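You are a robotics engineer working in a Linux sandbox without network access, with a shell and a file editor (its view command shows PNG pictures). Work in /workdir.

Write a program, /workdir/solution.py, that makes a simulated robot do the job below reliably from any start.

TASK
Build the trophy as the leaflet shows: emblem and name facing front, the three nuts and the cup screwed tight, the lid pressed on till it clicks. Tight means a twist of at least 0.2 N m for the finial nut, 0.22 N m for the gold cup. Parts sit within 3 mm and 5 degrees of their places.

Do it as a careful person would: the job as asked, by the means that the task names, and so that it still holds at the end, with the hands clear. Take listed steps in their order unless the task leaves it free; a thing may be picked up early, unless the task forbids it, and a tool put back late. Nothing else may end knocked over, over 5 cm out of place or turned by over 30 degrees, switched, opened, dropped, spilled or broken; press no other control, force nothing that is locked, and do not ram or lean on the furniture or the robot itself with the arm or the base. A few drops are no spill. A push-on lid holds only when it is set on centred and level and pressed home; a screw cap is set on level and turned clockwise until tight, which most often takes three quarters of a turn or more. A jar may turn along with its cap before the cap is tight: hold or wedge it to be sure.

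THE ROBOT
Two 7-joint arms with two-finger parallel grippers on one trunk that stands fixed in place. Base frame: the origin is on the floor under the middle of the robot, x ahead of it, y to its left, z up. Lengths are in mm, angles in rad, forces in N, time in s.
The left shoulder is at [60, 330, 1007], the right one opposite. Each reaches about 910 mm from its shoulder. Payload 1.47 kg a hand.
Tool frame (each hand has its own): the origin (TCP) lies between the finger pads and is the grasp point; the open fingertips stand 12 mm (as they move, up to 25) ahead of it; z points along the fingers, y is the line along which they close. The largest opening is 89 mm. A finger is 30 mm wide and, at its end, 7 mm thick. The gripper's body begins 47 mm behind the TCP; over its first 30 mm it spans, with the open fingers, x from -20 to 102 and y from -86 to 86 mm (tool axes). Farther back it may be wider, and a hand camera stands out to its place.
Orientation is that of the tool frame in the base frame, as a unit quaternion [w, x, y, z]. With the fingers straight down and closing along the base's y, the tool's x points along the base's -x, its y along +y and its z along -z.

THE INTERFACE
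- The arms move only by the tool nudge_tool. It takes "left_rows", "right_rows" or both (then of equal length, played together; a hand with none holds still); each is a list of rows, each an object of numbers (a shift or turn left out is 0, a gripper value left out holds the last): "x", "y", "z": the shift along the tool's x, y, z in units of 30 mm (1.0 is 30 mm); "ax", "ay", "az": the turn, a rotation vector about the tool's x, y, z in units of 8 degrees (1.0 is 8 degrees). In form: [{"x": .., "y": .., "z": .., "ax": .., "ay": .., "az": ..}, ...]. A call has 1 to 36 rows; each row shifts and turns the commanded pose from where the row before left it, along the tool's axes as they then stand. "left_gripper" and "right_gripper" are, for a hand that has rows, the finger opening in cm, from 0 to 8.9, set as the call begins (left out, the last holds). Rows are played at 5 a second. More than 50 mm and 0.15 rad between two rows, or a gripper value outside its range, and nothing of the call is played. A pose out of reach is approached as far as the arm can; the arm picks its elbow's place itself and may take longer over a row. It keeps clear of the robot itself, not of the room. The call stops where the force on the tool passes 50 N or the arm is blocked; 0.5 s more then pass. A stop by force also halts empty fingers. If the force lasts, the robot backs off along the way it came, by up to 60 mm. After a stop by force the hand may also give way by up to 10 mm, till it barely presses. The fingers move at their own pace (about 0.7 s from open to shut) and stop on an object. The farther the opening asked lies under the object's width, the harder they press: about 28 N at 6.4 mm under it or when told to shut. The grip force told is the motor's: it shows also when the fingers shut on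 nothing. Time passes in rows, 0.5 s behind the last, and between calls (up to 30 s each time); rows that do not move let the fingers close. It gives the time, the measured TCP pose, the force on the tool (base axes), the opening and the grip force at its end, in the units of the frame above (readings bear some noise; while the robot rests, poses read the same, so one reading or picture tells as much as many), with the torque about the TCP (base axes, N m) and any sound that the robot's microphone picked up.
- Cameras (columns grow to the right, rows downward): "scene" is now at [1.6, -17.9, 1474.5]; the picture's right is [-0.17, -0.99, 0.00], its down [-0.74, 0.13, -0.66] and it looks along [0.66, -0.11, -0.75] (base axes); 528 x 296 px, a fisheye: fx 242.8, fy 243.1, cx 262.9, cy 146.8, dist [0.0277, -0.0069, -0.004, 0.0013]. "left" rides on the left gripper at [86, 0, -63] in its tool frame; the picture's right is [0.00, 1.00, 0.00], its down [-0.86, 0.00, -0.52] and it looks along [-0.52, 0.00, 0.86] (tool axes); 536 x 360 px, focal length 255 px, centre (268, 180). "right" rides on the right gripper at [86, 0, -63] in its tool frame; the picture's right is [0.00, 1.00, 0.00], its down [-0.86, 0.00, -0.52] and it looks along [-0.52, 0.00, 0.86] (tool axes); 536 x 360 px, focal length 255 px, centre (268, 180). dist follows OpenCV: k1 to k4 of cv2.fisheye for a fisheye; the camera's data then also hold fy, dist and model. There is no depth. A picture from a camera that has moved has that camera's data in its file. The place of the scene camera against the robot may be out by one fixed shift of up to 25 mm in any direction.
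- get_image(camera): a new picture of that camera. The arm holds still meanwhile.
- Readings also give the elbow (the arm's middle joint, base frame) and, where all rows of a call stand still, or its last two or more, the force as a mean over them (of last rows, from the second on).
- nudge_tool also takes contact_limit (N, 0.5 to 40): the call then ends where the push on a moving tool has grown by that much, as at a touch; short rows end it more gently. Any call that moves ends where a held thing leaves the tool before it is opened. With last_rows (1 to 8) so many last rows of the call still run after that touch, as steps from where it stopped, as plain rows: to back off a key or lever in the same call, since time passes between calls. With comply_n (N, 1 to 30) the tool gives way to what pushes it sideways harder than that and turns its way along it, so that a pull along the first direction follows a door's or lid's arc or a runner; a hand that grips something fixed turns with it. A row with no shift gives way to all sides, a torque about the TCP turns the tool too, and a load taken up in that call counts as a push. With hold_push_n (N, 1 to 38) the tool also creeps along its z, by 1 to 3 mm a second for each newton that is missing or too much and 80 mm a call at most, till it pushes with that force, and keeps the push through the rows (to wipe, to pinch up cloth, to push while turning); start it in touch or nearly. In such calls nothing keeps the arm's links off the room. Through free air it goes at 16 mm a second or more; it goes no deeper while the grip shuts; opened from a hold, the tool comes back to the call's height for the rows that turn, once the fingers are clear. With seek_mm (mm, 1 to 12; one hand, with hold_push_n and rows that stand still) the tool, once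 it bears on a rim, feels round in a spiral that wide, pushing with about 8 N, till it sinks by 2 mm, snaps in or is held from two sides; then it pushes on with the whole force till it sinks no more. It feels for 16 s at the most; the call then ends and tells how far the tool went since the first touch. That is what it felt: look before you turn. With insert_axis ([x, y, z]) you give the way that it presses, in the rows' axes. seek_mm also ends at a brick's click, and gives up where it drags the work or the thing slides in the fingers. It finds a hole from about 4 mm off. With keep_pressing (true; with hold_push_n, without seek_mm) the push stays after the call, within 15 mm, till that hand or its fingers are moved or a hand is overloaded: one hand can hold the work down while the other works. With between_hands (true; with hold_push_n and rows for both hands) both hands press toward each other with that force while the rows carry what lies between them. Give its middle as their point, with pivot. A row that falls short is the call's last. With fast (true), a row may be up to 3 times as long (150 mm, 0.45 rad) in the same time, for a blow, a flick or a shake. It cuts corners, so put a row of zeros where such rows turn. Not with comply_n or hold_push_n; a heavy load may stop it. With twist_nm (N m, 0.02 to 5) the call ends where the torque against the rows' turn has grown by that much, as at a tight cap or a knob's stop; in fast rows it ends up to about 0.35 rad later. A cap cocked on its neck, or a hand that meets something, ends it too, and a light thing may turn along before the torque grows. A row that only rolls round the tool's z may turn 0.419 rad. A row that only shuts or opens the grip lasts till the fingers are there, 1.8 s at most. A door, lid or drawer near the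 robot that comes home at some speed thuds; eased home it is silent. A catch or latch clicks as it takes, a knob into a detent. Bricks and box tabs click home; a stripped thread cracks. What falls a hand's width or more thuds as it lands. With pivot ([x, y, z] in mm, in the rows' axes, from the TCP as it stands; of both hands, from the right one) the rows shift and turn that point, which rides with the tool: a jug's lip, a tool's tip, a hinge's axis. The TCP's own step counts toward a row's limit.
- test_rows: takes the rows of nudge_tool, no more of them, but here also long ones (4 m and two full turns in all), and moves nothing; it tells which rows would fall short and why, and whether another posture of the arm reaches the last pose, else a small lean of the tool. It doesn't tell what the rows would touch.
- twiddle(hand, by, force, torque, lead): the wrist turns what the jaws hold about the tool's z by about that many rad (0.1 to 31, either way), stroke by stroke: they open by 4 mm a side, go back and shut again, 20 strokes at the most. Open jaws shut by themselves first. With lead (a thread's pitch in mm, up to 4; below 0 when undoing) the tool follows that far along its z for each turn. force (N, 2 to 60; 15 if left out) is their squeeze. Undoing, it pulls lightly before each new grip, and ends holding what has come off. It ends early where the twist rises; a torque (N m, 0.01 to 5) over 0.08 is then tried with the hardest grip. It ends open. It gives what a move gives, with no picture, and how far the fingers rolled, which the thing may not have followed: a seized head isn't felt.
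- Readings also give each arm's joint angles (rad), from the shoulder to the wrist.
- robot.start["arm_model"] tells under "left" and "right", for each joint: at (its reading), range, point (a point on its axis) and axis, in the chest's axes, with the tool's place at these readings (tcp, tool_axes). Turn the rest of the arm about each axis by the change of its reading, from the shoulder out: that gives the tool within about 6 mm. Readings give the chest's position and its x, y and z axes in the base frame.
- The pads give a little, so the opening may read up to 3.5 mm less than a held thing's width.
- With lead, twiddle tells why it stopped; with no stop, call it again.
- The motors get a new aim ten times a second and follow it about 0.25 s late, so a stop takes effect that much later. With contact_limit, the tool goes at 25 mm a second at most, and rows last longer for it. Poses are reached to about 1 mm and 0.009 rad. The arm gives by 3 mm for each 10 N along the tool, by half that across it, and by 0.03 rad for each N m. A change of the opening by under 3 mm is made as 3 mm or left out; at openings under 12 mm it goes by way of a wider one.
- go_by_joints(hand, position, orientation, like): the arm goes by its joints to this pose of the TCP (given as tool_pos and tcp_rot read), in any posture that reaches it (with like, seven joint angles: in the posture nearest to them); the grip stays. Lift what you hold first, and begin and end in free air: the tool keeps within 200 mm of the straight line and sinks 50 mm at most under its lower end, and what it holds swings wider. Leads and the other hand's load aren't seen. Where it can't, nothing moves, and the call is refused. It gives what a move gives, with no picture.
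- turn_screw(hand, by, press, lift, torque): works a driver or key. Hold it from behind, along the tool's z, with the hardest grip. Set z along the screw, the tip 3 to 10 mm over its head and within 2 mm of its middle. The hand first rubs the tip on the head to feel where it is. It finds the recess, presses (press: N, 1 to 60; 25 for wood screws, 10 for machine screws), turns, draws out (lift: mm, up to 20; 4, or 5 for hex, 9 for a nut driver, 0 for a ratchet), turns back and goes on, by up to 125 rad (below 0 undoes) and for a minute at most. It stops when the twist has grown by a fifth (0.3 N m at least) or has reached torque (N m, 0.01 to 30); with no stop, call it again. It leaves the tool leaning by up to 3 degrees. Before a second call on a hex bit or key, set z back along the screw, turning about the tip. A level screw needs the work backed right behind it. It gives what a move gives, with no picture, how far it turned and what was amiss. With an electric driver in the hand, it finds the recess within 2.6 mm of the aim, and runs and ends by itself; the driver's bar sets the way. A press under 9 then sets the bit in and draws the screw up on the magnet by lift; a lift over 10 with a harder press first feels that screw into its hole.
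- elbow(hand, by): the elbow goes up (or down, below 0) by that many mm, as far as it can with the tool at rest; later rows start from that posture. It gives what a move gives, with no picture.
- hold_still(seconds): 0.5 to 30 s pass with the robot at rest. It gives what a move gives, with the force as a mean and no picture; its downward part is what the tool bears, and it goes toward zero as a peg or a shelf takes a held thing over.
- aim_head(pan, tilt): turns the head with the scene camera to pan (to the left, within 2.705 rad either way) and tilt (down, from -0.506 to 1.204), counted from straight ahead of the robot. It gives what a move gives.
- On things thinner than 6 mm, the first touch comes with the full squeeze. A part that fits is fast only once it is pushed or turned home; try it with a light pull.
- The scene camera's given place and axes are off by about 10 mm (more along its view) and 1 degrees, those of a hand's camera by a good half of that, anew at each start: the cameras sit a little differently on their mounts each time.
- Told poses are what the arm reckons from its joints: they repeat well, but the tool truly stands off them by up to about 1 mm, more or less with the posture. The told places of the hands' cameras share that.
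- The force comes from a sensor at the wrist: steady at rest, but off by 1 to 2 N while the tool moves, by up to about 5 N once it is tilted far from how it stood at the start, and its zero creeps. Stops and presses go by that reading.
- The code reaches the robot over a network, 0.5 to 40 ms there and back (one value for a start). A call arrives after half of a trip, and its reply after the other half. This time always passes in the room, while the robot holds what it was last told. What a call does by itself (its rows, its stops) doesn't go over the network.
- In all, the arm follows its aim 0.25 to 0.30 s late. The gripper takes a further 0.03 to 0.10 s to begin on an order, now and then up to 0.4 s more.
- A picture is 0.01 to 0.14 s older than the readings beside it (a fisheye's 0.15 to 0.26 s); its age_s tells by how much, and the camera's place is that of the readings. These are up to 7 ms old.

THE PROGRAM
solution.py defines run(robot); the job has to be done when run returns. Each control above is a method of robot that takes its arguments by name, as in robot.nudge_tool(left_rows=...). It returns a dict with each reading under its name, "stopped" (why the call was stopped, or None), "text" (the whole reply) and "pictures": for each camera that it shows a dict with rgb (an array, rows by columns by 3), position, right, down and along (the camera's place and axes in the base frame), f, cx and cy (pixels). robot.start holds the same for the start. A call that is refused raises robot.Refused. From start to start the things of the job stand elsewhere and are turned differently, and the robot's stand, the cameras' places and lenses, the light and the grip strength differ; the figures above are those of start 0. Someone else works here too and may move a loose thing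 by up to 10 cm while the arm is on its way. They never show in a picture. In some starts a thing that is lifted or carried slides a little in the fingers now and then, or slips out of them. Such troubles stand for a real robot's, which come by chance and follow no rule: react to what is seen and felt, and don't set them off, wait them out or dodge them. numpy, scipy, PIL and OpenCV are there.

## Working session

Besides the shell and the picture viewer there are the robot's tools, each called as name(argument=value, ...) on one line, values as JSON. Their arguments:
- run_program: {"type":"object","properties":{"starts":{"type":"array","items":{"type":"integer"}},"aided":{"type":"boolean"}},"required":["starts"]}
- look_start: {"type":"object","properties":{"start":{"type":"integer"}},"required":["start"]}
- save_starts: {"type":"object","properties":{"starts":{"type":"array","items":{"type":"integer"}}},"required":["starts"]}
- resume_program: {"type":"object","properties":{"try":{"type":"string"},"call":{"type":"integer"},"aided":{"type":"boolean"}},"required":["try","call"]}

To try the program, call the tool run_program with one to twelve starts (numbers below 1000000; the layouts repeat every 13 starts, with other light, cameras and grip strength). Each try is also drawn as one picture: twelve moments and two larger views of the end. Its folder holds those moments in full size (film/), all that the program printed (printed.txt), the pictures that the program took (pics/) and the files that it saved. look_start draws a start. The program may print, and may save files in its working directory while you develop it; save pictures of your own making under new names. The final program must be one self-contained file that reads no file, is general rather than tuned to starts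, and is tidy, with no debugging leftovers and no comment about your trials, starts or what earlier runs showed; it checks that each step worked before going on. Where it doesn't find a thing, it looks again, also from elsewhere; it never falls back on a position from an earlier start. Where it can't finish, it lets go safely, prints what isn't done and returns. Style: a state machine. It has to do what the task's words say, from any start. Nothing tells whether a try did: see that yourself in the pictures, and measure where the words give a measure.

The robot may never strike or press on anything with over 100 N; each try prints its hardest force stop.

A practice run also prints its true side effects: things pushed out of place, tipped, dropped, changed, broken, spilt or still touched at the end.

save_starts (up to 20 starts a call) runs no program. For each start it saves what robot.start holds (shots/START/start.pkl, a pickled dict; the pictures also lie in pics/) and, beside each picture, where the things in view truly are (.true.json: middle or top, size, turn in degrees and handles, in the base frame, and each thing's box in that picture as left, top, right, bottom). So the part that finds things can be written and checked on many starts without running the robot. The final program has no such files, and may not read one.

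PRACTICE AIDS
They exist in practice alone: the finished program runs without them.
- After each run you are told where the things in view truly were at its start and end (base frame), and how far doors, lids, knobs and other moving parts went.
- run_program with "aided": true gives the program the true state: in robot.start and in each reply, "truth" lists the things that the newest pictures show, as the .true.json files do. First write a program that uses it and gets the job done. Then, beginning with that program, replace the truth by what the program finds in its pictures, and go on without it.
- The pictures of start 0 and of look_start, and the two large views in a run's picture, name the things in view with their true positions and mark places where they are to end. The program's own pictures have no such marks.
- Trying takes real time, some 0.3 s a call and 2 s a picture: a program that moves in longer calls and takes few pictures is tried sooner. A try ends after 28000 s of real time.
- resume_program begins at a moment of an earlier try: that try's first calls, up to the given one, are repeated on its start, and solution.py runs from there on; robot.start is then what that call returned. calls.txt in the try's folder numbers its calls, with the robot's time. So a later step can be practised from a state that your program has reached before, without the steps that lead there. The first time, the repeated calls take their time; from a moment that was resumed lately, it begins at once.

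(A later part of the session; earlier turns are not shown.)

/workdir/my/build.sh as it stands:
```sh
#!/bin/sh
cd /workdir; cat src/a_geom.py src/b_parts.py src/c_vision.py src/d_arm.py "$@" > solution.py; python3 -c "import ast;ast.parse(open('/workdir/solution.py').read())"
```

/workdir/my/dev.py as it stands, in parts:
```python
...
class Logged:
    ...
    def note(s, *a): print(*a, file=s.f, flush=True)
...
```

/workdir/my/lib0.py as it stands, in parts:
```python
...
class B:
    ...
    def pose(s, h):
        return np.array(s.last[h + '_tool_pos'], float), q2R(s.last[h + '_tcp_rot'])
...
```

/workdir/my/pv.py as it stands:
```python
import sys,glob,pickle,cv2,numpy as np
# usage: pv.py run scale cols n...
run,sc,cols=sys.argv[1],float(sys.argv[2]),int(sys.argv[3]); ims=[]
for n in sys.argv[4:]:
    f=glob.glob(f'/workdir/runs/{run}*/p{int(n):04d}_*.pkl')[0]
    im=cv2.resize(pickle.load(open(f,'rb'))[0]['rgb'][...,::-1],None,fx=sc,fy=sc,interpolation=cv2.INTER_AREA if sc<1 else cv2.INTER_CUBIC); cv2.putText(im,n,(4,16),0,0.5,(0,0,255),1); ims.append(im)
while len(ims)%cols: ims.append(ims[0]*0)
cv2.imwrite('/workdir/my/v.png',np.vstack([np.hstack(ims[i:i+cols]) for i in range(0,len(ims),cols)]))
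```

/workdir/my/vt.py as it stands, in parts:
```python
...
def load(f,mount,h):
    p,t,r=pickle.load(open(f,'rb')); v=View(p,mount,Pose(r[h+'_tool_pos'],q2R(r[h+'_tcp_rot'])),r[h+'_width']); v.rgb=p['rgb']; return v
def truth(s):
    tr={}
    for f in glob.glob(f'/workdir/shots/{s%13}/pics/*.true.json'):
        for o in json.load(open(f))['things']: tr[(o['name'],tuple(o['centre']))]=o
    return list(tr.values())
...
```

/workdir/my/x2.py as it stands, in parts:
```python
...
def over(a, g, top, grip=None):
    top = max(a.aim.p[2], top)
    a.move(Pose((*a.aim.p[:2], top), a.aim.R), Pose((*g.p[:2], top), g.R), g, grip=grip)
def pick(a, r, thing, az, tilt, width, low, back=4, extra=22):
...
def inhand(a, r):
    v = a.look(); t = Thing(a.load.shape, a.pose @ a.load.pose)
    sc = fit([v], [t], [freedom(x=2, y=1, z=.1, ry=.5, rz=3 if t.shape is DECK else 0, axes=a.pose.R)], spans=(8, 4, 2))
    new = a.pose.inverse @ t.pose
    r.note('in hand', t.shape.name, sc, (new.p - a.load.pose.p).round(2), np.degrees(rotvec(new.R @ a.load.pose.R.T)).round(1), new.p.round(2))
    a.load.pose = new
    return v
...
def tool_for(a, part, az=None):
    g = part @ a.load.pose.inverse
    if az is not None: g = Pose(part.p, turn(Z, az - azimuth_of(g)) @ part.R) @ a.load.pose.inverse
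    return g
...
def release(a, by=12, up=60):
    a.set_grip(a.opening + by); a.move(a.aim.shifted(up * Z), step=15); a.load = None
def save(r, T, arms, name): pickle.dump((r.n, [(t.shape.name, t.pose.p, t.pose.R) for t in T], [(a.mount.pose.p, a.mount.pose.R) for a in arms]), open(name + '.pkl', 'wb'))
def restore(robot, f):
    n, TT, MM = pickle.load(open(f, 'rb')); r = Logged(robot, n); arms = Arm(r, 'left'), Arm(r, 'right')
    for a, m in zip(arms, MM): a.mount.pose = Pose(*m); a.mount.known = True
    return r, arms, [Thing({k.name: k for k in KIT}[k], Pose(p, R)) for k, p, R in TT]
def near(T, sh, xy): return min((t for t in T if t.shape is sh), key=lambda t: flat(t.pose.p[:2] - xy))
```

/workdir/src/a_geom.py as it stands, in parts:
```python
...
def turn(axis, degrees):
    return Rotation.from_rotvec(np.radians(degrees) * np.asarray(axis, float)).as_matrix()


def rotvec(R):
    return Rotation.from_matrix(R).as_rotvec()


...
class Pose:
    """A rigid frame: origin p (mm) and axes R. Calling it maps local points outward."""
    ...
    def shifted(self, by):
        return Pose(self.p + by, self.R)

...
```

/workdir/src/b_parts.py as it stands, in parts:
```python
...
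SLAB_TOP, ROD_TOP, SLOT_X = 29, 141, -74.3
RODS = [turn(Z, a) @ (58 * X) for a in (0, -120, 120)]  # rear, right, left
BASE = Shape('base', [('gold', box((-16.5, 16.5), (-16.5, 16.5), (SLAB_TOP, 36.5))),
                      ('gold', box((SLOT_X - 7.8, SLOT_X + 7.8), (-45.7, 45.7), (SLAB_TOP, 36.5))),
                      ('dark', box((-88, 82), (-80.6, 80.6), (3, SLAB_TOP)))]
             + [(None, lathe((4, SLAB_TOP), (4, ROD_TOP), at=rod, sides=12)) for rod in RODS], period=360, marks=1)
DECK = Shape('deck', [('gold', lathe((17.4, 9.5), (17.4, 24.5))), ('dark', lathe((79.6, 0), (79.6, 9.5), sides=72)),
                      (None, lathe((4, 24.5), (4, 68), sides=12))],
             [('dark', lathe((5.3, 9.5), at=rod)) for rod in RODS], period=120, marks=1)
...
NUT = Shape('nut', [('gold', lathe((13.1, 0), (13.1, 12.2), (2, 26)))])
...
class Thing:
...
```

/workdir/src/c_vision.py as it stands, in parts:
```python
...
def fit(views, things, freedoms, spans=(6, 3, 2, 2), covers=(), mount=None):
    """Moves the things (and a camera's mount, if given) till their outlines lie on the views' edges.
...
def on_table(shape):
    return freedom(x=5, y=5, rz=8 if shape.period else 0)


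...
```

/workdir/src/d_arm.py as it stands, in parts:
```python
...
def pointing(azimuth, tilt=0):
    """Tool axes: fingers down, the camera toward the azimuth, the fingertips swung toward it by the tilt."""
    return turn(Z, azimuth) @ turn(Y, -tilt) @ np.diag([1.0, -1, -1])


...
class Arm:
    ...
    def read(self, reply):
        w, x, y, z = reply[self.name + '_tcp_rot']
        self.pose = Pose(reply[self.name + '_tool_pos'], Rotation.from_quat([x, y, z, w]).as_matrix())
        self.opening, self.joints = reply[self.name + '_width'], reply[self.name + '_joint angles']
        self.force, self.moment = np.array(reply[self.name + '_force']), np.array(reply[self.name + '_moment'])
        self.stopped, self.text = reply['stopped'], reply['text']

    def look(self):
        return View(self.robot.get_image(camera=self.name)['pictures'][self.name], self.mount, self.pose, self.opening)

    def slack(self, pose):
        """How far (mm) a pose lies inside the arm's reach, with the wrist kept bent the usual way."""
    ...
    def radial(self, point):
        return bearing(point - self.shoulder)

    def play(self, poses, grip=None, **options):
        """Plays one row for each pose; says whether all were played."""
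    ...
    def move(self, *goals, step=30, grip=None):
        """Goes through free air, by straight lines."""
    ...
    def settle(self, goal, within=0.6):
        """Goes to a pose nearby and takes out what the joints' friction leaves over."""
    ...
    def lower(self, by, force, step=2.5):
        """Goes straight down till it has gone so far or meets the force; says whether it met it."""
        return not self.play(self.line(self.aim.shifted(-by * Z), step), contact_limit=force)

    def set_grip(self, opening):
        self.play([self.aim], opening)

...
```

View /workdir/start0/pics/000_scene.png

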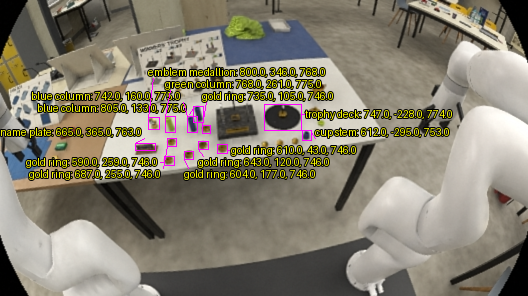

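```bash
cd /workdir; python3 my/pv.py 012 0.9 3 83 85 91 97 104 110 177 179 181 183 198 200; grep -n -A3 -E "^(16[0-9]|17[0-9]|18[0-4]|19[7-9]|20[0-4]) " runs/012_start0/log.txt | cut -c1-170 | head -70
```

```text
197:160 nudge l rows=1 gripper=4.57 -> [605.5, -1.9, 834.6] F [-0.1, 0.4, 0.7] Mz -0.01 w 45.6 j6 0.637 t 274.4  | 
198:161 nudge l rows=6 -> [606.2, -1.1, 913.9] F [0.4, 0.3, -0.3] Mz -0.01 w 45.6 j6 0.806 t 276.2  | 
199:162 picture left
200:163 nudge l rows=14 gripper=4.8 -> [764.7, 262.7, 867.1] F [0.3, 0.2, 0.2] Mz -0.02 w 48.6 j6 0.66 t 279.6  | 
201:164 picture left
202-relook green column [(0.9659090909090909, 88)] [0.18 0.   0.  ] 0.0
203:165 nudge l rows=4 -> [764.8, 262.8, 819.8] F [0.4, 0.1, 0.0] Mz 0.01 w 48.6 j6 0.559 t 281.3  | 
204:166 nudge l rows=1 -> [763.6, 263.2, 821.2] F [0.3, 0.3, 0.0] Mz -0.01 w 48.6 j6 0.559 t 282.1  | 
205:167 nudge l rows=2 contact_limit=6 -> [763.5, 263.3, 812.7] F [0.3, 0.2, -0.1] Mz -0.01 w 48.6 j6 0.545 t 283.0  | 
206:168 nudge l rows=1 gripper=1.8 -> [763.6, 262.9, 812.7] F [0.2, 0.2, -0.1] Mz 0.0 w 25.5 j6 0.545 t 284.7  | 
207:169 nudge l rows=3 -> [763.7, 262.9, 852.6] F [0.3, 0.4, -0.8] Mz -0.02 w 25.5 j6 0.621 t 285.8  | 
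208:170 nudge l rows=17 -> [691.0, -51.2, 968.0] F [0.2, 0.0, -0.1] Mz 0.0 w 25.5 j6 0.97 t 289.8  | 
209:171 picture left
210-in hand green column [(0.717948717948718, 78)] [1.26 0.08 0.25] [-0.   1.3  0. ] [-1.906e+01 -2.000e-02  7.022e+01]
211-base seen [(0.9398496240601504, 133)] [-0.96  0.48  0.  ] 0.75
212:172 nudge l rows=1 -> [690.7, -50.8, 956.7] F [0.5, 0.0, -0.4] Mz 0.0 w 25.5 j6 0.983 t 290.8  | 
213-miss [-0.14  0.48  0.08]
214:173 nudge l rows=6 contact_limit=5 -> [690.8, -50.6, 946.8] F [0.0, 1.8, -0.9] Mz 0.0 w 25.5 j6 0.965 t 292.6  | 
215:174 nudge l rows=33 contact_limit=8 -> [690.6, -49.4, 887.0] F [-0.9, 3.1, -2.6] Mz 0.01 w 25.5 j6 0.822 t 297.6 stopped in row 22 (left hand): the force on the tool 
216-ends [-0.06  2.05 33.38]
217:175 nudge l rows=1 gripper=3.55 -> [691.8, -52.1, 891.0] F [0.4, 0.1, -0.1] Mz -0.01 w 36.1 j6 0.845 t 298.6  | 
218:176 nudge l rows=6 -> [691.4, -51.6, 970.0] F [0.2, 0.1, -0.4] Mz 0.0 w 36.1 j6 1.033 t 300.3  | 
219:177 picture left
220:178 nudge l rows=13 gripper=4.8 -> [739.2, 159.3, 869.7] F [0.2, -0.2, 0.0] Mz 0.01 w 47.9 j6 0.634 t 303.7  | 
221:179 picture left
222-relook blue column [(0.0, 87)] [0. 0. 0.] 0.0
223:180 nudge l rows=3 gripper=8.9 -> [738.5, 159.8, 938.7] F [0.3, 0.1, 0.0] Mz -0.01 w 88.9 j6 0.792 t 304.9  | 
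224:181 picture left
225:182 nudge l rows=7 gripper=4.8 -> [800.9, 133.8, 869.1] F [0.1, 0.0, 0.0] Mz 0.01 w 47.5 j6 0.834 t 308.2  | 
226:183 picture left
227-relook blue column [(0.8045977011494253, 87)] [-0.16  0.36  0.  ] 0.0
228:184 nudge l rows=4 -> [801.4, 134.7, 821.0] F [0.5, 0.1, -0.1] Mz -0.01 w 47.5 j6 0.744 t 310.4  | 
229-185 nudge l rows=1 -> [800.9, 134.4, 821.1] F [-0.3, 0.1, 0.4] Mz 0.0 w 47.5 j6 0.742 t 311.3  | 
230-186 nudge l rows=1 -> [800.6, 136.1, 821.6] F [0.2, 0.1, -0.1] Mz 0.0 w 47.5 j6 0.719 t 312.1  | 
231-187 nudge l rows=1 -> [800.3, 135.3, 819.8] F [0.5, 0.1, 0.3] Mz -0.01 w 47.5 j6 0.735 t 312.8  | 
--
245:197 nudge l rows=6 -> [603.1, -102.1, 933.7] F [0.2, 0.0, -0.1] Mz -0.01 w 36.9 j6 0.81 t 332.8  | 
246:198 picture left
247:199 nudge l rows=15 gripper=4.8 -> [800.7, 134.4, 868.3] F [0.2, -0.1, -0.2] Mz 0.0 w 47.9 j6 0.84 t 336.8  | 
248:200 picture left
249-relook blue column [(0.0, 88)] [0. 0. 0.] 0.0
250:201 nudge l rows=3 gripper=8.9 -> [800.6, 133.7, 938.1] F [0.5, -0.2, 0.5] Mz 0.02 w 88.9 j6 0.99 t 338.2  | 
251:202 picture left
252:203 nudge l rows=7 gripper=4.8 -> [749.4, 180.4, 868.5] F [0.5, 0.0, 0.3] Mz 0.0 w 48.3 j6 0.646 t 340.6  | 
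253:204 picture left
254-relook blue column [(0.7471264367816092, 87)] [ 0.12 -0.21  0.  ] 0.0
255-205 nudge l rows=4 -> [749.5, 180.1, 821.3] F [0.3, 0.2, 0.2] Mz -0.01 w 48.3 j6 0.555 t 342.1  | 
256-206 nudge l rows=2 contact_limit=6 -> [749.7, 180.7, 812.8] F [0.4, 0.0, 0.1] Mz 0.01 w 48.3 j6 0.539 t 343.0  | 
```

View /workdir/my/v.png

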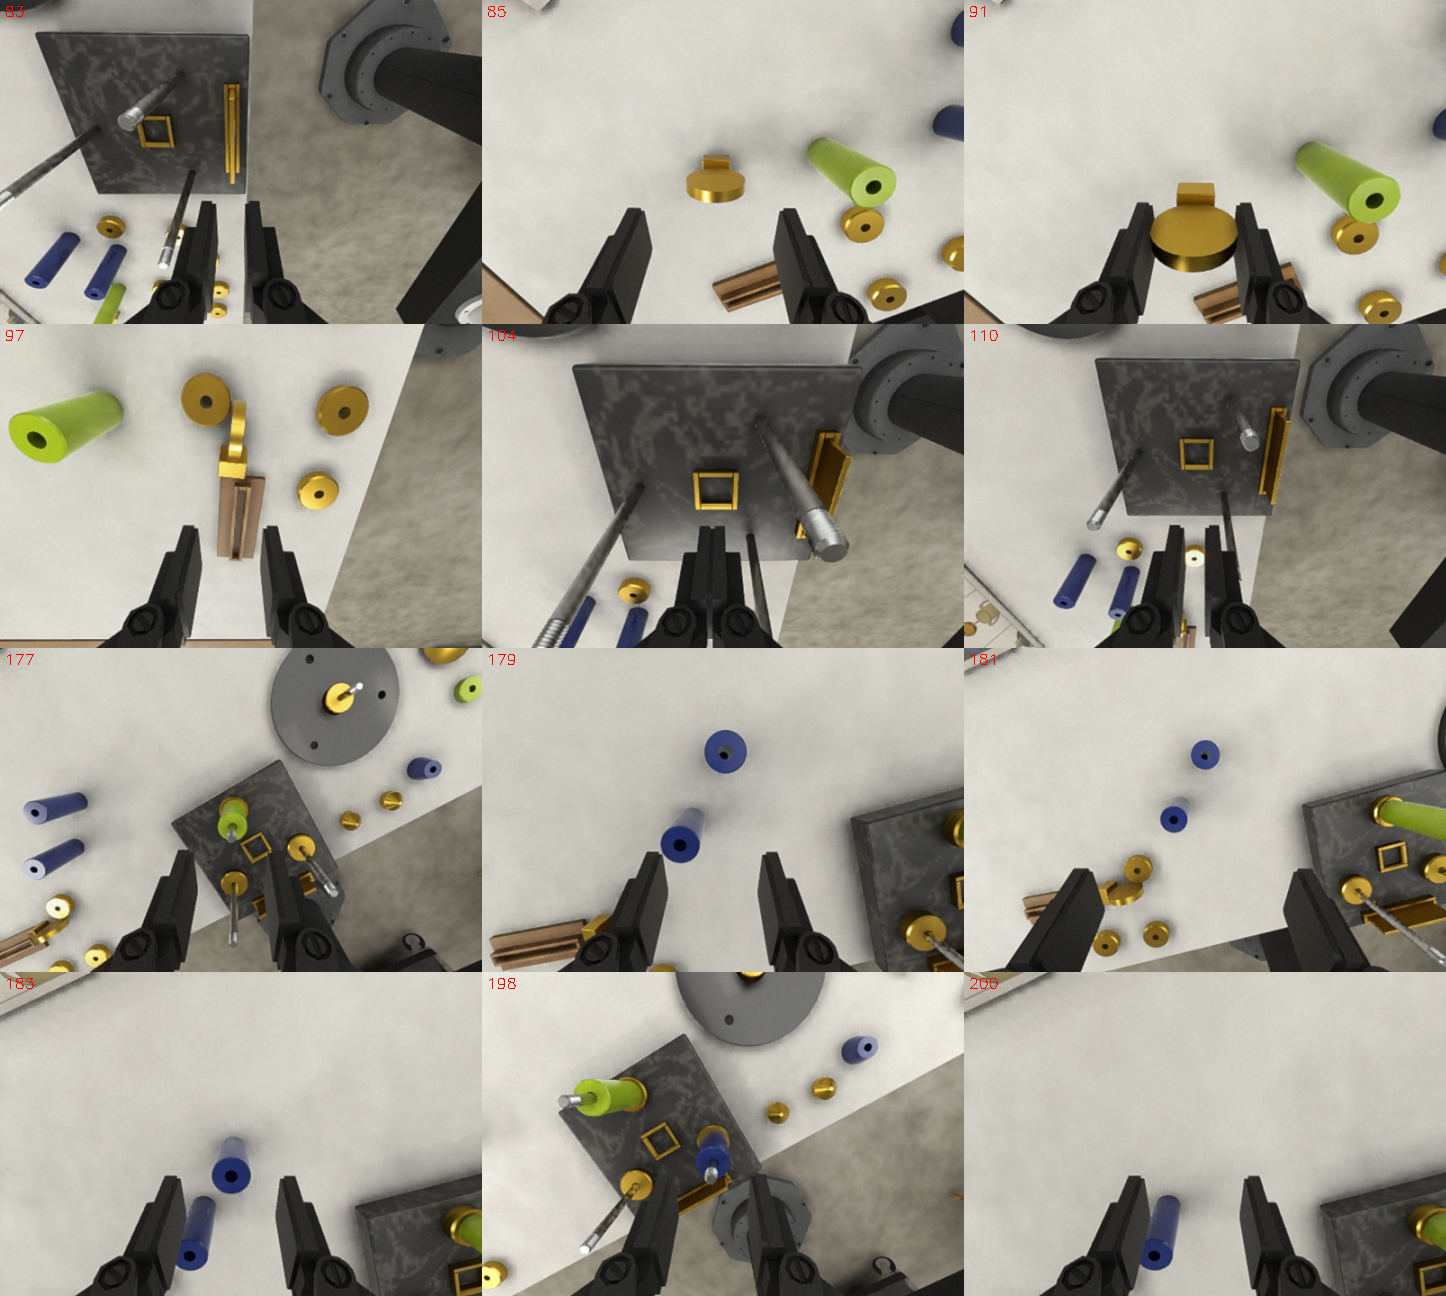

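```bash
cd /workdir; cat > my/t3.py <<'E'
exec(open('/workdir/my/vt.py').read().split("if __name__")[0]); exec(open('/workdir/src/d_arm.py').read())
class A(Arm):
    def __init__(s,side): s.side=side; s.shoulder=np.array([60,330*side,1007])
L,R=A(1),A(-1)
for s in range(13):
    out=[]
    for o in sorted(truth(s),key=lambda o:o['name']):
        c=np.array(o['centre'],float); n=o['name']; a=L if c[1]>0 else R
        if any(k in n for k in ('deck','cup','lid','nut','collar','medall','plate')) and 'holder' not in n:
            z={'trophy deck':774,'gold cup':800}.get(n,770 if 'medal' not in n else 800)
            t=next((t for t in range(0,60,2) if a.slack(Pose((c[0],c[1],z),pointing(a.radial(c),t)))>8),None)
            out.append('%s(%d,%d,y%d,t%s)'%(n.split()[-1],c[0],c[1],o.get('yaw',o.get('turn',0)) or 0,t))
    print(s,' '.join(out))
print(truth(0)[0])
for name,p in (('deck',(636,-53,897)),('nut rear',(694,-53,905)),('stem',(636,-53,965)),('cup',(636,-53,1000)),('lid',(636,-53,1040))):
    for az in (25,-30,-95,85):
        print(name,az,[(t,int(R.slack(Pose(p,pointing(az,t))))) for t in (0,10,20,25,30,35,40)])
E
python3 my/t3.py
```

```text
0 stem(612,-295,y-101,t0) medallion(800,346,y-120,t10) nut(596,-123,y-65,t0) nut(594,-182,y-85,t0) nut(592,-243,y-113,t0) plate(665,365,y-94,t0) deck(747,-228,y-83,t0)
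1 stem(607,-342,y-104,t0) medallion(746,370,y-83,t0) nut(613,-156,y-103,t0) nut(605,-222,y-85,t0) collar(587,-443,y-92,t0) plate(631,416,y-71,t0) deck(743,-234,y-100,t0)
2 stem(624,-361,y-79,t0) medallion(721,357,y-88,t0) nut(627,-166,y-117,t0) nut(592,-228,y-124,t0) collar(648,-439,y-123,t0) plate(655,387,y-99,t0) deck(763,-230,y-101,t2)
3 stem(624,-313,y-99,t0) medallion(782,301,y-111,t6) nut(603,-39,y-120,t0) nut(597,-145,y-74,t0) collar(743,-349,y-113,t0) plate(631,409,y-68,t0) deck(746,-222,y-88,t0)
4 stem(610,-336,y-75,t0) medallion(746,365,y-71,t0) nut(589,-143,y-79,t0) nut(608,-204,y-107,t0) collar(630,-454,y-88,t0) plate(652,353,y-89,t0) deck(741,-231,y-98,t0)
5 stem(628,-327,y-106,t0) medallion(698,376,y-84,t0) nut(598,-131,y-113,t0) nut(652,-179,y-93,t0) collar(607,-445,y-96,t0) plate(609,385,y-110,t0) deck(782,-225,y-83,t6)
6 stem(728,-258,y-85,t0) medallion(736,372,y-99,t0) nut(719,-174,y-55,t0) nut(588,-155,y-65,t0) collar(605,-339,y-85,t0) plate(650,392,y-70,t0) deck(871,-214,y-87,t32)
7 stem(618,-358,y-65,t0) medallion(694,384,y-72,t0) nut(615,-74,y-100,t0) nut(591,-186,y-96,t0) collar(688,-347,y-105,t0) plate(603,384,y-90,t0) deck(747,-217,y-83,t0)
8 stem(589,-347,y-90,t0) medallion(690,351,y-94,t0) nut(597,-34,y-94,t0) nut(600,-203,y-75,t0) collar(661,-461,y-82,t0) plate(631,372,y-94,t0) deck(754,-236,y-90,t0)
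9 stem(579,-224,y-84,t0) medallion(678,323,y-93,t0) nut(609,-42,y-117,t0) nut(645,-163,y-75,t0) collar(652,-276,y-99,t0) plate(607,396,y-104,t0) deck(787,-233,y-99,t8)
10 stem(583,-330,y-101,t0) medallion(778,350,y-84,t4) nut(585,-165,y-114,t0) nut(579,-219,y-100,t0) collar(642,-292,y-99,t0) plate(608,392,y-72,t0) deck(755,-236,y-91,t0)
11 stem(582,-331,y-90,t0) medallion(750,343,y-76,t0) nut(607,-53,y-119,t0) nut(621,-122,y-74,t0) collar(608,-414,y-74,t0) plate(655,363,y-99,t0) deck(739,-240,y-88,t0)
12 stem(615,-360,y-87,t0) medallion(753,370,y-79,t0) nut(642,-158,y-88,t0) nut(640,-229,y-61,t0) collar(620,-445,y-101,t0) plate(616,377,y-69,t0) deck(789,-232,y-86,t8)
{'name': 'gold ring', 'centre': [610.0, 43.0, 746.0], 'size': [36.0, 34.0, 12.0], 'yaw': -80.0, 'tilt': 0, 'foot_top_z': [740.0, 752.0]}
deck 25 [(0, 58), (10, 102), (20, 71), (25, 45), (30, 20), (35, -5), (40, -31)]
deck -30 [(0, 58), (10, 83), (20, 105), (25, 94), (30, 78), (35, 63), (40, 48)]
deck -95 [(0, 58), (10, 35), (20, 11), (25, 0), (30, -12), (35, -23), (40, -34)]
deck 85 [(0, 58), (10, 80), (20, 101), (25, 100), (30, 85), (35, 70), (40, 57)]
nut rear 25 [(0, 5), (10, 49), (20, 91), (25, 64), (30, 38), (35, 12), (40, -13)]
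nut rear -30 [(0, 5), (10, 31), (20, 55), (25, 66), (30, 77), (35, 74), (40, 58)]
nut rear -95 [(0, 5), (10, -16), (20, -38), (25, -49), (30, -60), (35, -71), (40, -81)]
nut rear 85 [(0, 5), (10, 26), (20, 45), (25, 54), (30, 62), (35, 69), (40, 75)]
stem 25 [(0, 38), (10, 83), (20, 100), (25, 74), (30, 49), (35, 23), (40, -1)]
stem -30 [(0, 38), (10, 63), (20, 88), (25, 99), (30, 101), (35, 84), (40, 68)]
stem -95 [(0, 38), (10, 15), (20, -6), (25, -17), (30, -28), (35, -38), (40, -48)]
stem 85 [(0, 38), (10, 61), (20, 83), (25, 93), (30, 103), (35, 91), (40, 76)]
cup 25 [(0, 26), (10, 70), (20, 115), (25, 90), (30, 65), (35, 39), (40, 13)]
cup -30 [(0, 26), (10, 51), (20, 75), (25, 87), (30, 99), (35, 96), (40, 79)]
cup -95 [(0, 26), (10, 3), (20, -18), (25, -29), (30, -39), (35, -48), (40, -57)]
cup 85 [(0, 26), (10, 48), (20, 71), (25, 81), (30, 92), (35, 101), (40, 85)]
lid 25 [(0, 9), (10, 54), (20, 98), (25, 108), (30, 83), (35, 58), (40, 32)]
lid -30 [(0, 9), (10, 34), (20, 59), (25, 71), (30, 83), (35, 95), (40, 90)]
lid -95 [(0, 9), (10, -13), (20, -34), (25, -43), (30, -53), (35, -62), (40, -70)]
lid 85 [(0, 9), (10, 32), (20, 54), (25, 66), (30, 76), (35, 87), (40, 96)]
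```

```bash
cd /workdir; cat > my/x4.py <<'E'
def run(robot):
    r, arms, T = restore(robot, '/workdir/runs/012_start0/s3.pkl'); L, a = arms
    base = near(T, BASE, (0, 0))
    for p, az, th in (((640, -70, 960), 25, 18), ((620, -100, 960), 70, 18)):
        a.move(Pose(p, pointing(az, th)), step=45, grip=89); v = a.look(); b = Thing(BASE, base.pose)
        r.note('base', fit([v], [b], [on_table(BASE)], spans=(6, 4, 2)), b.pose.p, b.pose.yaw)
    base.pose = b.pose
    t = near(T, DECK, (0, 0)); r.note('deck', t.pose.p, t.pose.yaw)
    pick(a, r, t, 10, 14, 35, 11, 4); inhand(a, r)
    seat = base.pose @ Pose((0, 0, SLAB_TOP + 94))
    over(a, tool_for(a, seat).shifted(32 * Z), 960)
    v = inhand(a, r)
    g = tool_for(a, seat).shifted(21 * Z); a.settle(g); r.note('miss', (a.pose.p - g.p).round(2), np.degrees(rotvec(g.R @ a.pose.R.T)).round(2)); a.look()
    hit = a.lower(26, 6, 1.5); r.note('ends', ((a.pose @ a.load.pose).p - seat.p).round(2)); a.look()
    release(a, 10, 70); a.look()
    save(r, T, arms, 's4')
E
my/build.sh my/dev.py my/x2.py my/x4.py; tail -3 runs/012_start0/calls.txt; python3 -c "
import pickle;print(pickle.load(open('runs/012_start0/s3.pkl','rb'))[0])"
```

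```text
261 439.4 s nudge_tool
262 439.4 s get_image
263 442.6 s nudge_tool
263
```

resume_program(try="012_start0", call=263)

```text
start 0: the program ran to its end; ended at 471 s after 21 calls; force stops 0; side effects: none; picture: runs/013_start0/film.png
truly, at the start (base frame, mm): gold ring middle [610.0, 43.0, 746.0], turned -80.0 degrees; gold ring middle [735.0, 105.0, 746.0], turned -94.0 degrees; blue column middle [805.0, 133.0, 775.0], turned -73.0 degrees; gold ring middle [643.0, 120.0, 746.0], turned -88.0 degrees; gold ring middle [604.0, 177.0, 746.0], turned -105.0 degrees; blue column middle [742.0, 160.0, 775.0], turned -92.0 degrees; gold ring middle [590.0, 259.0, 746.0], turned -96.0 degrees; gold ring middle [687.0, 255.0, 746.0], turned -69.0 degrees; green column middle [768.0, 261.0, 775.0], turned -88.0 degrees; emblem medallion middle [800.0, 346.0, 768.0], turned -120.0 degrees; name plate middle [665.0, 365.0, 763.0], turned -94.0 degrees; trophy deck middle [747.0, -228.0, 774.0], turned -83.0 degrees; cup stem middle [612.0, -295.0, 753.0], turned -101.0 degrees; finial nut middle [596.0, -123.0, 753.0], turned -65.0 degrees; finial nut middle [594.0, -182.0, 753.0], turned -85.0 degrees; finial nut middle [592.0, -243.0, 753.0], turned -113.0 degrees
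truly, at the end (base frame, mm): blue column middle [607.0, -103.0, 816.0], turned -88.0 degrees; blue column middle [606.0, -2.0, 816.0], turned -106.0 degrees; gold ring middle [607.0, -103.0, 857.0], turned -116.0 degrees; gold ring middle [693.0, -52.0, 857.0], turned -87.0 degrees; green column middle [694.0, -52.0, 816.0], turned -97.0 degrees; emblem medallion middle [669.0, 279.0, 759.0], turned -95.0 degrees; name plate middle [562.0, -53.0, 786.0], turned -89.0 degrees; trophy deck middle [635.0, -52.0, 897.0], turned -89.0 degrees; cup stem middle [612.0, -295.0, 753.0], turned -101.0 degrees; green collar middle [675.0, -383.0, 745.0], turned -90.0 degrees; finial nut middle [594.0, -182.0, 753.0], turned -85.0 degrees; finial nut middle [592.0, -243.0, 753.0], turned -113.0 degrees; gold cup middle [862.0, -428.0, 773.0], turned -69.0 degrees; cup lid middle [746.0, -378.0, 758.0], turned -119.0 degrees; trophy base middle [633.0, -52.0, 811.0], turned -89.0 degrees; plate holder middle [666.0, 367.0, 747.0], turned -94.0 degrees
```

```bash
cd /workdir; ls runs/013_start0; cut -c1-230 runs/013_start0/log.txt; cat runs/013_start0/printed.txt | head
```

```text
calls.txt
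film
film.png
log.txt
p0265_right.pkl
p0267_right.pkl
p0269_right.pkl
p0275_right.pkl
p0277_right.pkl
p0279_right.pkl
p0281_right.pkl
p0284_right.pkl
pics
printed.txt
s4.pkl
solution.py
264 nudge r rows=8 gripper=8.9 -> [639.3, -70.3, 960.9] F [-0.1, 0.0, -0.5] Mz -0.02 w 88.9 j6 0.763 t 445.5  | 
265 picture right
base [(0.6933333333333334, 300)] [635.96107461 -52.56169219 740.        ] 0.6095783368966807
266 nudge r rows=7 gripper=8.9 -> [619.7, -99.8, 959.5] F [0.2, -0.2, -0.1] Mz -0.01 w 88.9 j6 0.918 t 448.3  | 
267 picture right
base [(0.6835443037974683, 316)] [636.35960529 -52.03088682 740.        ] 0.6348272816548759
deck [ 746.97871635 -228.39162511  740.        ] 7.2856471810700905
268 nudge r rows=15 gripper=5.7 -> [745.2, -228.3, 833.7] F [0.2, 0.0, -0.4] Mz -0.01 w 56.6 j6 0.716 t 452.2  | 
269 picture right
relook deck [(0.9117647058823529, 204)] [0.39 0.01 0.  ] 7.037079061774955
270 nudge r rows=4 -> [744.7, -228.0, 785.9] F [0.1, -0.3, -0.2] Mz 0.0 w 56.6 j6 0.625 t 453.7  | 
271 nudge r rows=1 -> [745.7, -228.3, 786.6] F [0.0, 0.1, -0.2] Mz -0.02 w 56.6 j6 0.63 t 454.4  | 
272 nudge r rows=2 contact_limit=6 -> [745.7, -228.3, 778.3] F [-0.1, -0.1, -0.5] Mz -0.01 w 56.6 j6 0.616 t 455.3  | 
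273 nudge r rows=1 gripper=2.7 -> [745.6, -228.3, 778.5] F [0.0, 0.1, -0.3] Mz 0.0 w 33.1 j6 0.616 t 457.0  | 
274 nudge r rows=3 -> [745.1, -228.7, 817.9] F [0.3, 0.1, -3.5] Mz -0.01 w 33.1 j6 0.688 t 458.1  | 
275 picture right
in hand deck [(0.7593582887700535, 187)] [ 0.04 -0.1  -0.12] [ 0.  -0.3 -0.1] [-7.57  0.32 37.66]
276 nudge r rows=13 -> [633.9, -51.9, 934.6] F [0.2, -0.3, -3.1] Mz 0.0 w 33.1 j6 0.848 t 462.2  | 
277 picture right
in hand deck [(0.6827956989247311, 186)] [ 0.08  0.27 -0.06] [-0.  -0.2 -0.3] [-7.49  0.59 37.6 ]
278 nudge r rows=1 -> [634.1, -51.6, 923.3] F [0.2, 0.1, -3.0] Mz -0.02 w 33.1 j6 0.824 t 463.0  | 
miss [-0.11  0.05  1.02] [-0.01 -0.3  -0.08]
279 picture right
280 nudge r rows=18 contact_limit=6 -> [634.0, -51.6, 901.5] F [0.2, -0.5, -2.0] Mz -0.04 w 33.1 j6 0.77 t 467.4 stopped in row 18 (right hand): the force on the tool changed by as much as was asked; the commanded pose now lies on
ends [-0.41  0.06  0.21]
281 picture right
282 nudge r rows=1 gripper=4.31 -> [634.0, -51.6, 901.5] F [0.1, 0.1, -0.6] Mz -0.02 w 42.9 j6 0.77 t 468.6  | 
283 nudge r rows=5 -> [633.4, -51.5, 970.9] F [0.2, 0.0, -0.3] Mz -0.01 w 42.9 j6 0.937 t 470.9  | 
284 picture right
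```

```bash
cd /workdir; python3 my/pv.py 013 0.9 3 265 269 275 277 281 284
```

```text
(no output)
```

View /workdir/my/v.png

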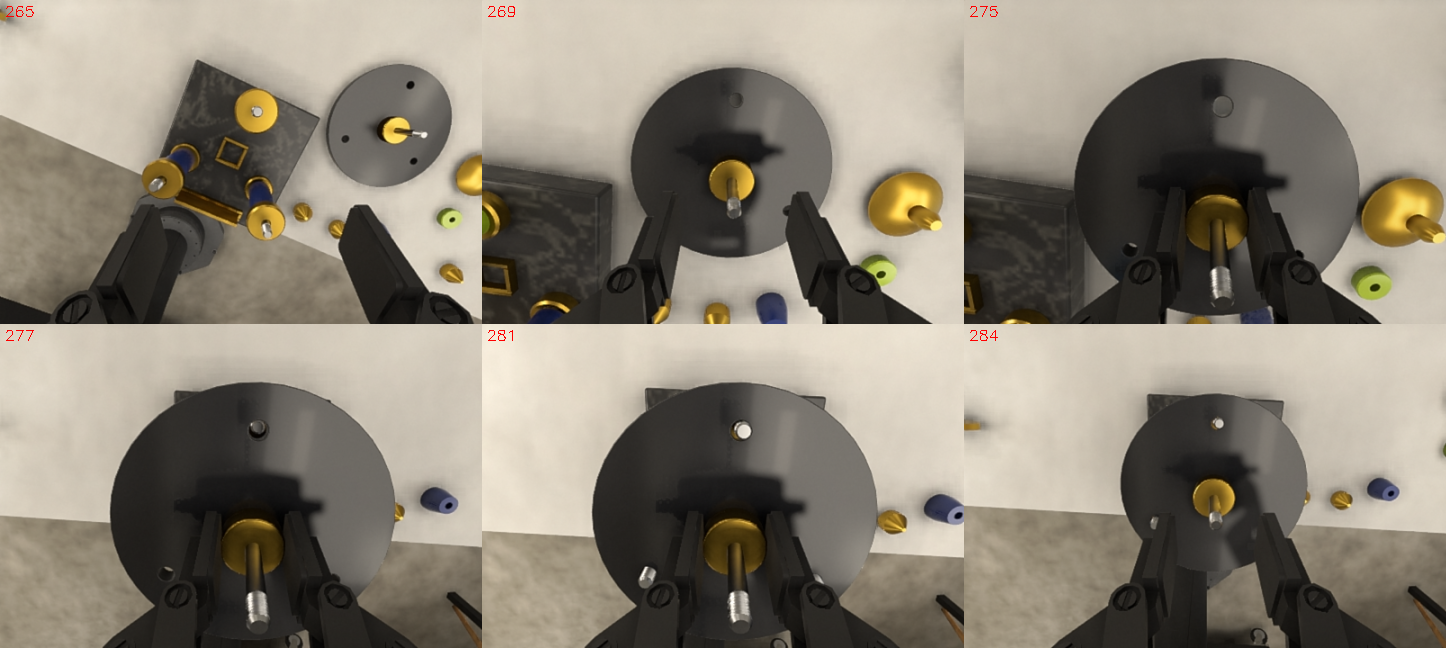

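```bash
cd /workdir; cat > my/x5.py <<'E'
def run(robot):
    r, arms, T = restore(robot, '/workdir/runs/013_start0/s4.pkl'); L, a = arms
    base = near(T, BASE, (0, 0))
    def onto(xy, rod, az):
        pick(a, r, near(T, NUT, xy), 0, 0, 26, 2, 0); inhand(a, r)
        seat = base.pose @ Pose(RODS[rod] + ROD_TOP * Z)
        over(a, tool_for(a, seat, az).shifted(14 * Z), 950); inhand(a, r)
        g = tool_for(a, seat, az).shifted(3 * Z); a.settle(g); r.note('miss', (a.pose.p - g.p).round(2))
        a.lower(14, 4, 1); r.note('ends', ((a.pose @ a.load.pose).p - seat.p).round(2)); a.look()
    onto((594, -182), 1, 0)
    for _ in range(2):
        a.read(r.twiddle(hand='right', by=12, force=25, torque=0.3, lead=1.5)); a.aim = a.pose; a.look()
        print(a.text)
    a.move(a.aim.shifted(70 * Z), grip=50); a.look()
    onto((592, -243), 2, -60)
    for k in range(8):
        poses = [Pose(a.aim.p, turn(Z, -15 * (i + 1)) @ a.aim.R) for i in range(4)]
        if k == 0: poses = poses
        a.play(poses, twist_nm=0.3, hold_push_n=4); r.note('z', (a.pose @ a.load.pose).p[2] - 740, a.moment)
        if a.stopped: break
        a.set_grip(36); a.play([Pose(a.aim.p, turn(Z, 20 * (i + 1)) @ a.aim.R) for i in range(3)]); a.set_grip(15)
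    print(a.text); a.look()
    a.set_grip(40); a.move(a.aim.shifted(70 * Z), grip=50); a.look()
    save(r, T, arms, 's5')
E
my/build.sh my/dev.py my/x2.py my/x5.py; tail -1 runs/013_start0/calls.txt
```

```text
284 470.9 s get_image
```

resume_program(try="013_start0", call=284)

```text
start 0: the program crashed; ended at 474 s after 1 calls; force stops 0; side effects: cup deck is still touched; picture: runs/014_start0/film.png
truly, at the start (base frame, mm): gold ring middle [610.0, 43.0, 746.0], turned -80.0 degrees; gold ring middle [735.0, 105.0, 746.0], turned -94.0 degrees; blue column middle [805.0, 133.0, 775.0], turned -73.0 degrees; gold ring middle [643.0, 120.0, 746.0], turned -88.0 degrees; gold ring middle [604.0, 177.0, 746.0], turned -105.0 degrees; blue column middle [742.0, 160.0, 775.0], turned -92.0 degrees; gold ring middle [590.0, 259.0, 746.0], turned -96.0 degrees; gold ring middle [687.0, 255.0, 746.0], turned -69.0 degrees; green column middle [768.0, 261.0, 775.0], turned -88.0 degrees; emblem medallion middle [800.0, 346.0, 768.0], turned -120.0 degrees; name plate middle [665.0, 365.0, 763.0], turned -94.0 degrees; trophy deck middle [747.0, -228.0, 774.0], turned -83.0 degrees; cup stem middle [612.0, -295.0, 753.0], turned -101.0 degrees; finial nut middle [596.0, -123.0, 753.0], turned -65.0 degrees; finial nut middle [594.0, -182.0, 753.0], turned -85.0 degrees; finial nut middle [592.0, -243.0, 753.0], turned -113.0 degrees
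truly, at the end (base frame, mm): gold ring middle [606.0, -3.0, 857.0], turned -66.0 degrees; gold ring middle [693.0, -52.0, 775.0], turned -95.0 degrees; blue column middle [607.0, -103.0, 816.0], turned -88.0 degrees; gold ring middle [607.0, -103.0, 775.0], turned -86.0 degrees; gold ring middle [606.0, -3.0, 775.0], turned -109.0 degrees; blue column middle [606.0, -2.0, 816.0], turned -106.0 degrees; gold ring middle [607.0, -103.0, 857.0], turned -116.0 degrees; gold ring middle [693.0, -52.0, 857.0], turned -87.0 degrees; emblem medallion middle [669.0, 279.0, 759.0], turned -95.0 degrees; name plate middle [562.0, -53.0, 786.0], turned -89.0 degrees; trophy deck middle [636.0, -52.0, 897.0], turned -89.0 degrees; cup stem middle [612.0, -295.0, 753.0], turned -101.0 degrees; finial nut middle [594.0, -182.0, 753.0], turned -85.0 degrees; finial nut middle [592.0, -243.0, 753.0], turned -113.0 degrees; gold cup middle [862.0, -428.0, 773.0], turned -69.0 degrees; cup lid middle [746.0, -378.0, 758.0], turned -119.0 degrees
Traceback (most recent call last):
  File "solution.py", line 757, in run
    onto((594, -182), 1, 0)
    ~~~~^^^^^^^^^^^^^^^^^^^
  File "solution.py", line 752, in onto
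    pick(a, r, near(T, NUT, xy), 0, 0, 26, 2, 0); inhand(a, r)
    ~~~~^^^^^^^^^^^^^^^^^^^^^^^^^^^^^^^^^^^^^^^^
  File "solution.py", line 697, in pick
    over(a, g.shifted(55 * Z), 920, width + extra)
    ~~~~^^^^^^^^^^^^^^^^^^^^^^^^^^^^^^^^^^^^^^^^^^
  File "solution.py", line 693, in over
    a.move(Pose((*a.aim.p[:2], top), a.aim.R), Pose((*g.p[:2], top), g.R), g, grip=grip)
    ~~~~~~^^^^^^^^^^^^^^^^^^^^^^^^^^^^^^^^^^^^^^^^^^^^^^^^^^^^^^^^^^^^^^^^^^^^^^^^^^^^^^
  File "solution.py", line 639, in move
    raise Trouble(f'the {self.name} arm was stopped on its way: {self.stopped or "out of reach"}')
<run_path>.Trouble: the right arm was stopped on its way: out of reach
```

```bash
cd /workdir; d=$(ls -d runs/* | tail -1); echo $d; cut -c1-420 $d/log.txt; tail -25 $d/printed.txt | cut -c1-300
```

```text
runs/014_start0
285 nudge r rows=11 gripper=4.8 -> [596.3, -184.1, 831.8] F [-3.5, -4.3, 15.2] Mz 0.16 w 48.3 j6 0.805 t 473.9  | 
Traceback (most recent call last):
  File "solution.py", line 757, in run
    onto((594, -182), 1, 0)
    ~~~~^^^^^^^^^^^^^^^^^^^
  File "solution.py", line 752, in onto
    pick(a, r, near(T, NUT, xy), 0, 0, 26, 2, 0); inhand(a, r)
    ~~~~^^^^^^^^^^^^^^^^^^^^^^^^^^^^^^^^^^^^^^^^
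  File "solution.py", line 697, in pick
    over(a, g.shifted(55 * Z), 920, width + extra)
    ~~~~^^^^^^^^^^^^^^^^^^^^^^^^^^^^^^^^^^^^^^^^^^
  File "solution.py", line 693, in over
    a.move(Pose((*a.aim.p[:2], top), a.aim.R), Pose((*g.p[:2], top), g.R), g, grip=grip)
    ~~~~~~^^^^^^^^^^^^^^^^^^^^^^^^^^^^^^^^^^^^^^^^^^^^^^^^^^^^^^^^^^^^^^^^^^^^^^^^^^^^^^
  File "solution.py", line 639, in move
    raise Trouble(f'the {self.name} arm was stopped on its way: {self.stopped or "out of reach"}')
<run_path>.Trouble: the right arm was stopped on its way: out of reach
```

```bash
cd /workdir; sed -i 's/pick(a, r, near(T, NUT, xy), 0, 0, 26, 2, 0)/pick(a, r, near(T, NUT, xy), -100, 0, 26, 2, 0)/' my/x5.py; my/build.sh my/dev.py my/x2.py my/x5.py
```

```text
(no output)
```

resume_program(try="013_start0", call=284)

```text
start 0: the program ran to its end; ended at 642 s after 71 calls; force stops 0; side effects: none; picture: runs/015_start0/film.png
truly, at the start (base frame, mm): gold ring middle [610.0, 43.0, 746.0], turned -80.0 degrees; gold ring middle [735.0, 105.0, 746.0], turned -94.0 degrees; blue column middle [805.0, 133.0, 775.0], turned -73.0 degrees; gold ring middle [643.0, 120.0, 746.0], turned -88.0 degrees; gold ring middle [604.0, 177.0, 746.0], turned -105.0 degrees; blue column middle [742.0, 160.0, 775.0], turned -92.0 degrees; gold ring middle [590.0, 259.0, 746.0], turned -96.0 degrees; gold ring middle [687.0, 255.0, 746.0], turned -69.0 degrees; green column middle [768.0, 261.0, 775.0], turned -88.0 degrees; emblem medallion middle [800.0, 346.0, 768.0], turned -120.0 degrees; name plate middle [665.0, 365.0, 763.0], turned -94.0 degrees; trophy deck middle [747.0, -228.0, 774.0], turned -83.0 degrees; cup stem middle [612.0, -295.0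, 753.0], turned -101.0 degrees; finial nut middle [596.0, -123.0, 753.0], turned -65.0 degrees; finial nut middle [594.0, -182.0, 753.0], turned -85.0 degrees; finial nut middle [592.0, -243.0, 753.0], turned -113.0 degrees
truly, at the end (base frame, mm): blue column middle [608.0, -102.0, 816.0], turned -87.0 degrees; blue column middle [606.0, -1.0, 816.0], turned -105.0 degrees; emblem medallion middle [669.0, 279.0, 759.0], turned -95.0 degrees; name plate middle [563.0, -52.0, 786.0], turned -89.0 degrees; trophy deck middle [636.0, -52.0, 897.0], turned -89.0 degrees; cup stem middle [612.0, -295.0, 753.0], turned -101.0 degrees; finial nut middle [607.0, -102.0, 889.0], turned 65.0 degrees; finial nut middle [606.0, -2.0, 892.0], turned 178.0 degrees; gold cup middle [862.0, -428.0, 773.0], turned -69.0 degrees; cup lid middle [746.0, -378.0, 758.0], turned -119.0 degrees; trophy base middle [634.0, -52.0, 811.0], turned -89.0 degrees; plate holder middle [666.0, 367.0, 747.0], turned -94.0 degrees
t_tcp_rot: [-0.001, 1.0, 0.0, 0.001]
left_force: [0.2, 0.2, 0.2]
left_mean force: [0.18, 0.14, 0.13]
left_moment: [-0.04, 0.02, 0.0]
left_width: 44.5
left_gripper_force: 0.1
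left_joint angles: [-0.134, -0.34, 0.117, 2.171, 0.038, 1.306, -0.035]
left_elbow: [12.9, 317.1, 1300.9]
right_tool_pos: [607.1, -103.0, 907.0]
right_tcp_rot: [0.006, -0.279, 0.96, -0.004]
right_force: [-0.1, -0.1, -0.5]
right_mean force: [-0.13, -0.06, -0.39]
right_moment: [0.01, -0.02, -0.01]
right_width: 38.4
right_gripper_force: 0.1
right_joint angles: [0.754, 0.492, -0.442, 1.607, 0.222, 1.084, 2.831]
right_elbow: [206.9, -223.0, 1243.1]
chest position: [0.1, -0.0, 1007.1]
chest axes: [[1.0, 0.0, 0.0], [0.0, 1.0, 0.0], [0.0, 0.0, 1.0]]
head pan, tilt: [-0.171, 0.843]
fingers rolled: 12.008
strokes: 5
t: 581.2
left_tool_pos: [439.8, 329.7, 1039.9]
left_tcp_rot: [-0.001, 1.0, 0.0, 0.001]
left_force: [0.0, 0.0, 0.4]
left_mean force: [0.16, 0.05, 0.22]
left_moment: [-0.01, 0.0, 0.0]
left_width: 44.5
left_gripper_force: 0.1
left_joint angles: [-0.134, -0.34, 0.117, 2.171, 0.038, 1.306, -0.035]
left_elbow: [12.9, 317.1, 1300.9]
right_tool_pos: [607.2, -103.2, 905.2]
right_tcp_rot: [-0.001, -0.535, 0.845, -0.006]
right_force: [-0.2, 0.1, -0.6]
right_mean force: [-0.25, 0.2, -0.68]
right_moment: [-0.02, -0.04, -0.03]
right_width: 38.4
right_gripper_force: 0.2
right_joint angles: [0.611, 0.475, -0.264, 1.6, 0.122, 1.082, 2.332]
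right_elbow: [214.9, -238.2, 1243.8]
chest position: [0.1, -0.0, 1007.1]
chest axes: [[1.0, 0.0, 0.0], [0.0, 1.0, 0.0], [0.0, 0.0, 1.0]]
head pan, tilt: [-0.171, 0.843]
fingers rolled: 12.008
strokes: 5
t: 639.0
left_tool_pos: [439.6, 329.6, 1040.0]
left_tcp_rot: [-0.001, 1.0, 0.0, 0.001]
left_force: [-0.2, -0.1, 0.2]
left_mean force: [-0.17, -0.08, 0.25]
left_moment: [0.0, -0.04, 0.0]
left_width: 44.5
left_gripper_force: 0.0
left_joint angles: [-0.134, -0.34, 0.117, 2.171, 0.038, 1.306, -0.035]
left_elbow: [12.9, 317.1, 1300.9]
right_tool_pos: [606.5, -2.1, 898.3]
right_tcp_rot: [-0.001, 0.867, -0.499, -0.002]
right_force: [-3.7, -2.0, 3.3]
right_mean force: [-3.05, -1.21, 3.01]
right_moment: [-0.02, -0.07, -0.04]
right_width: 25.5
right_gripper_force: 27.0
right_joint angles: [0.592, 0.639, -0.075, 1.344, 0.054, 1.161, 1.553]
right_elbow: [241.8, -212.1, 1211.0]
right joints allow a turn about the tool's z of: [1.745, -5.061]
chest position: [-0.1, -0.0, 1007.1]
chest axes: [[1.0, 0.0, 0.0002], [0.0, 1.0, 0.0], [-0.0002, 0.0, 1.0]]
head pan, tilt: [-0.171, 0.843]
```

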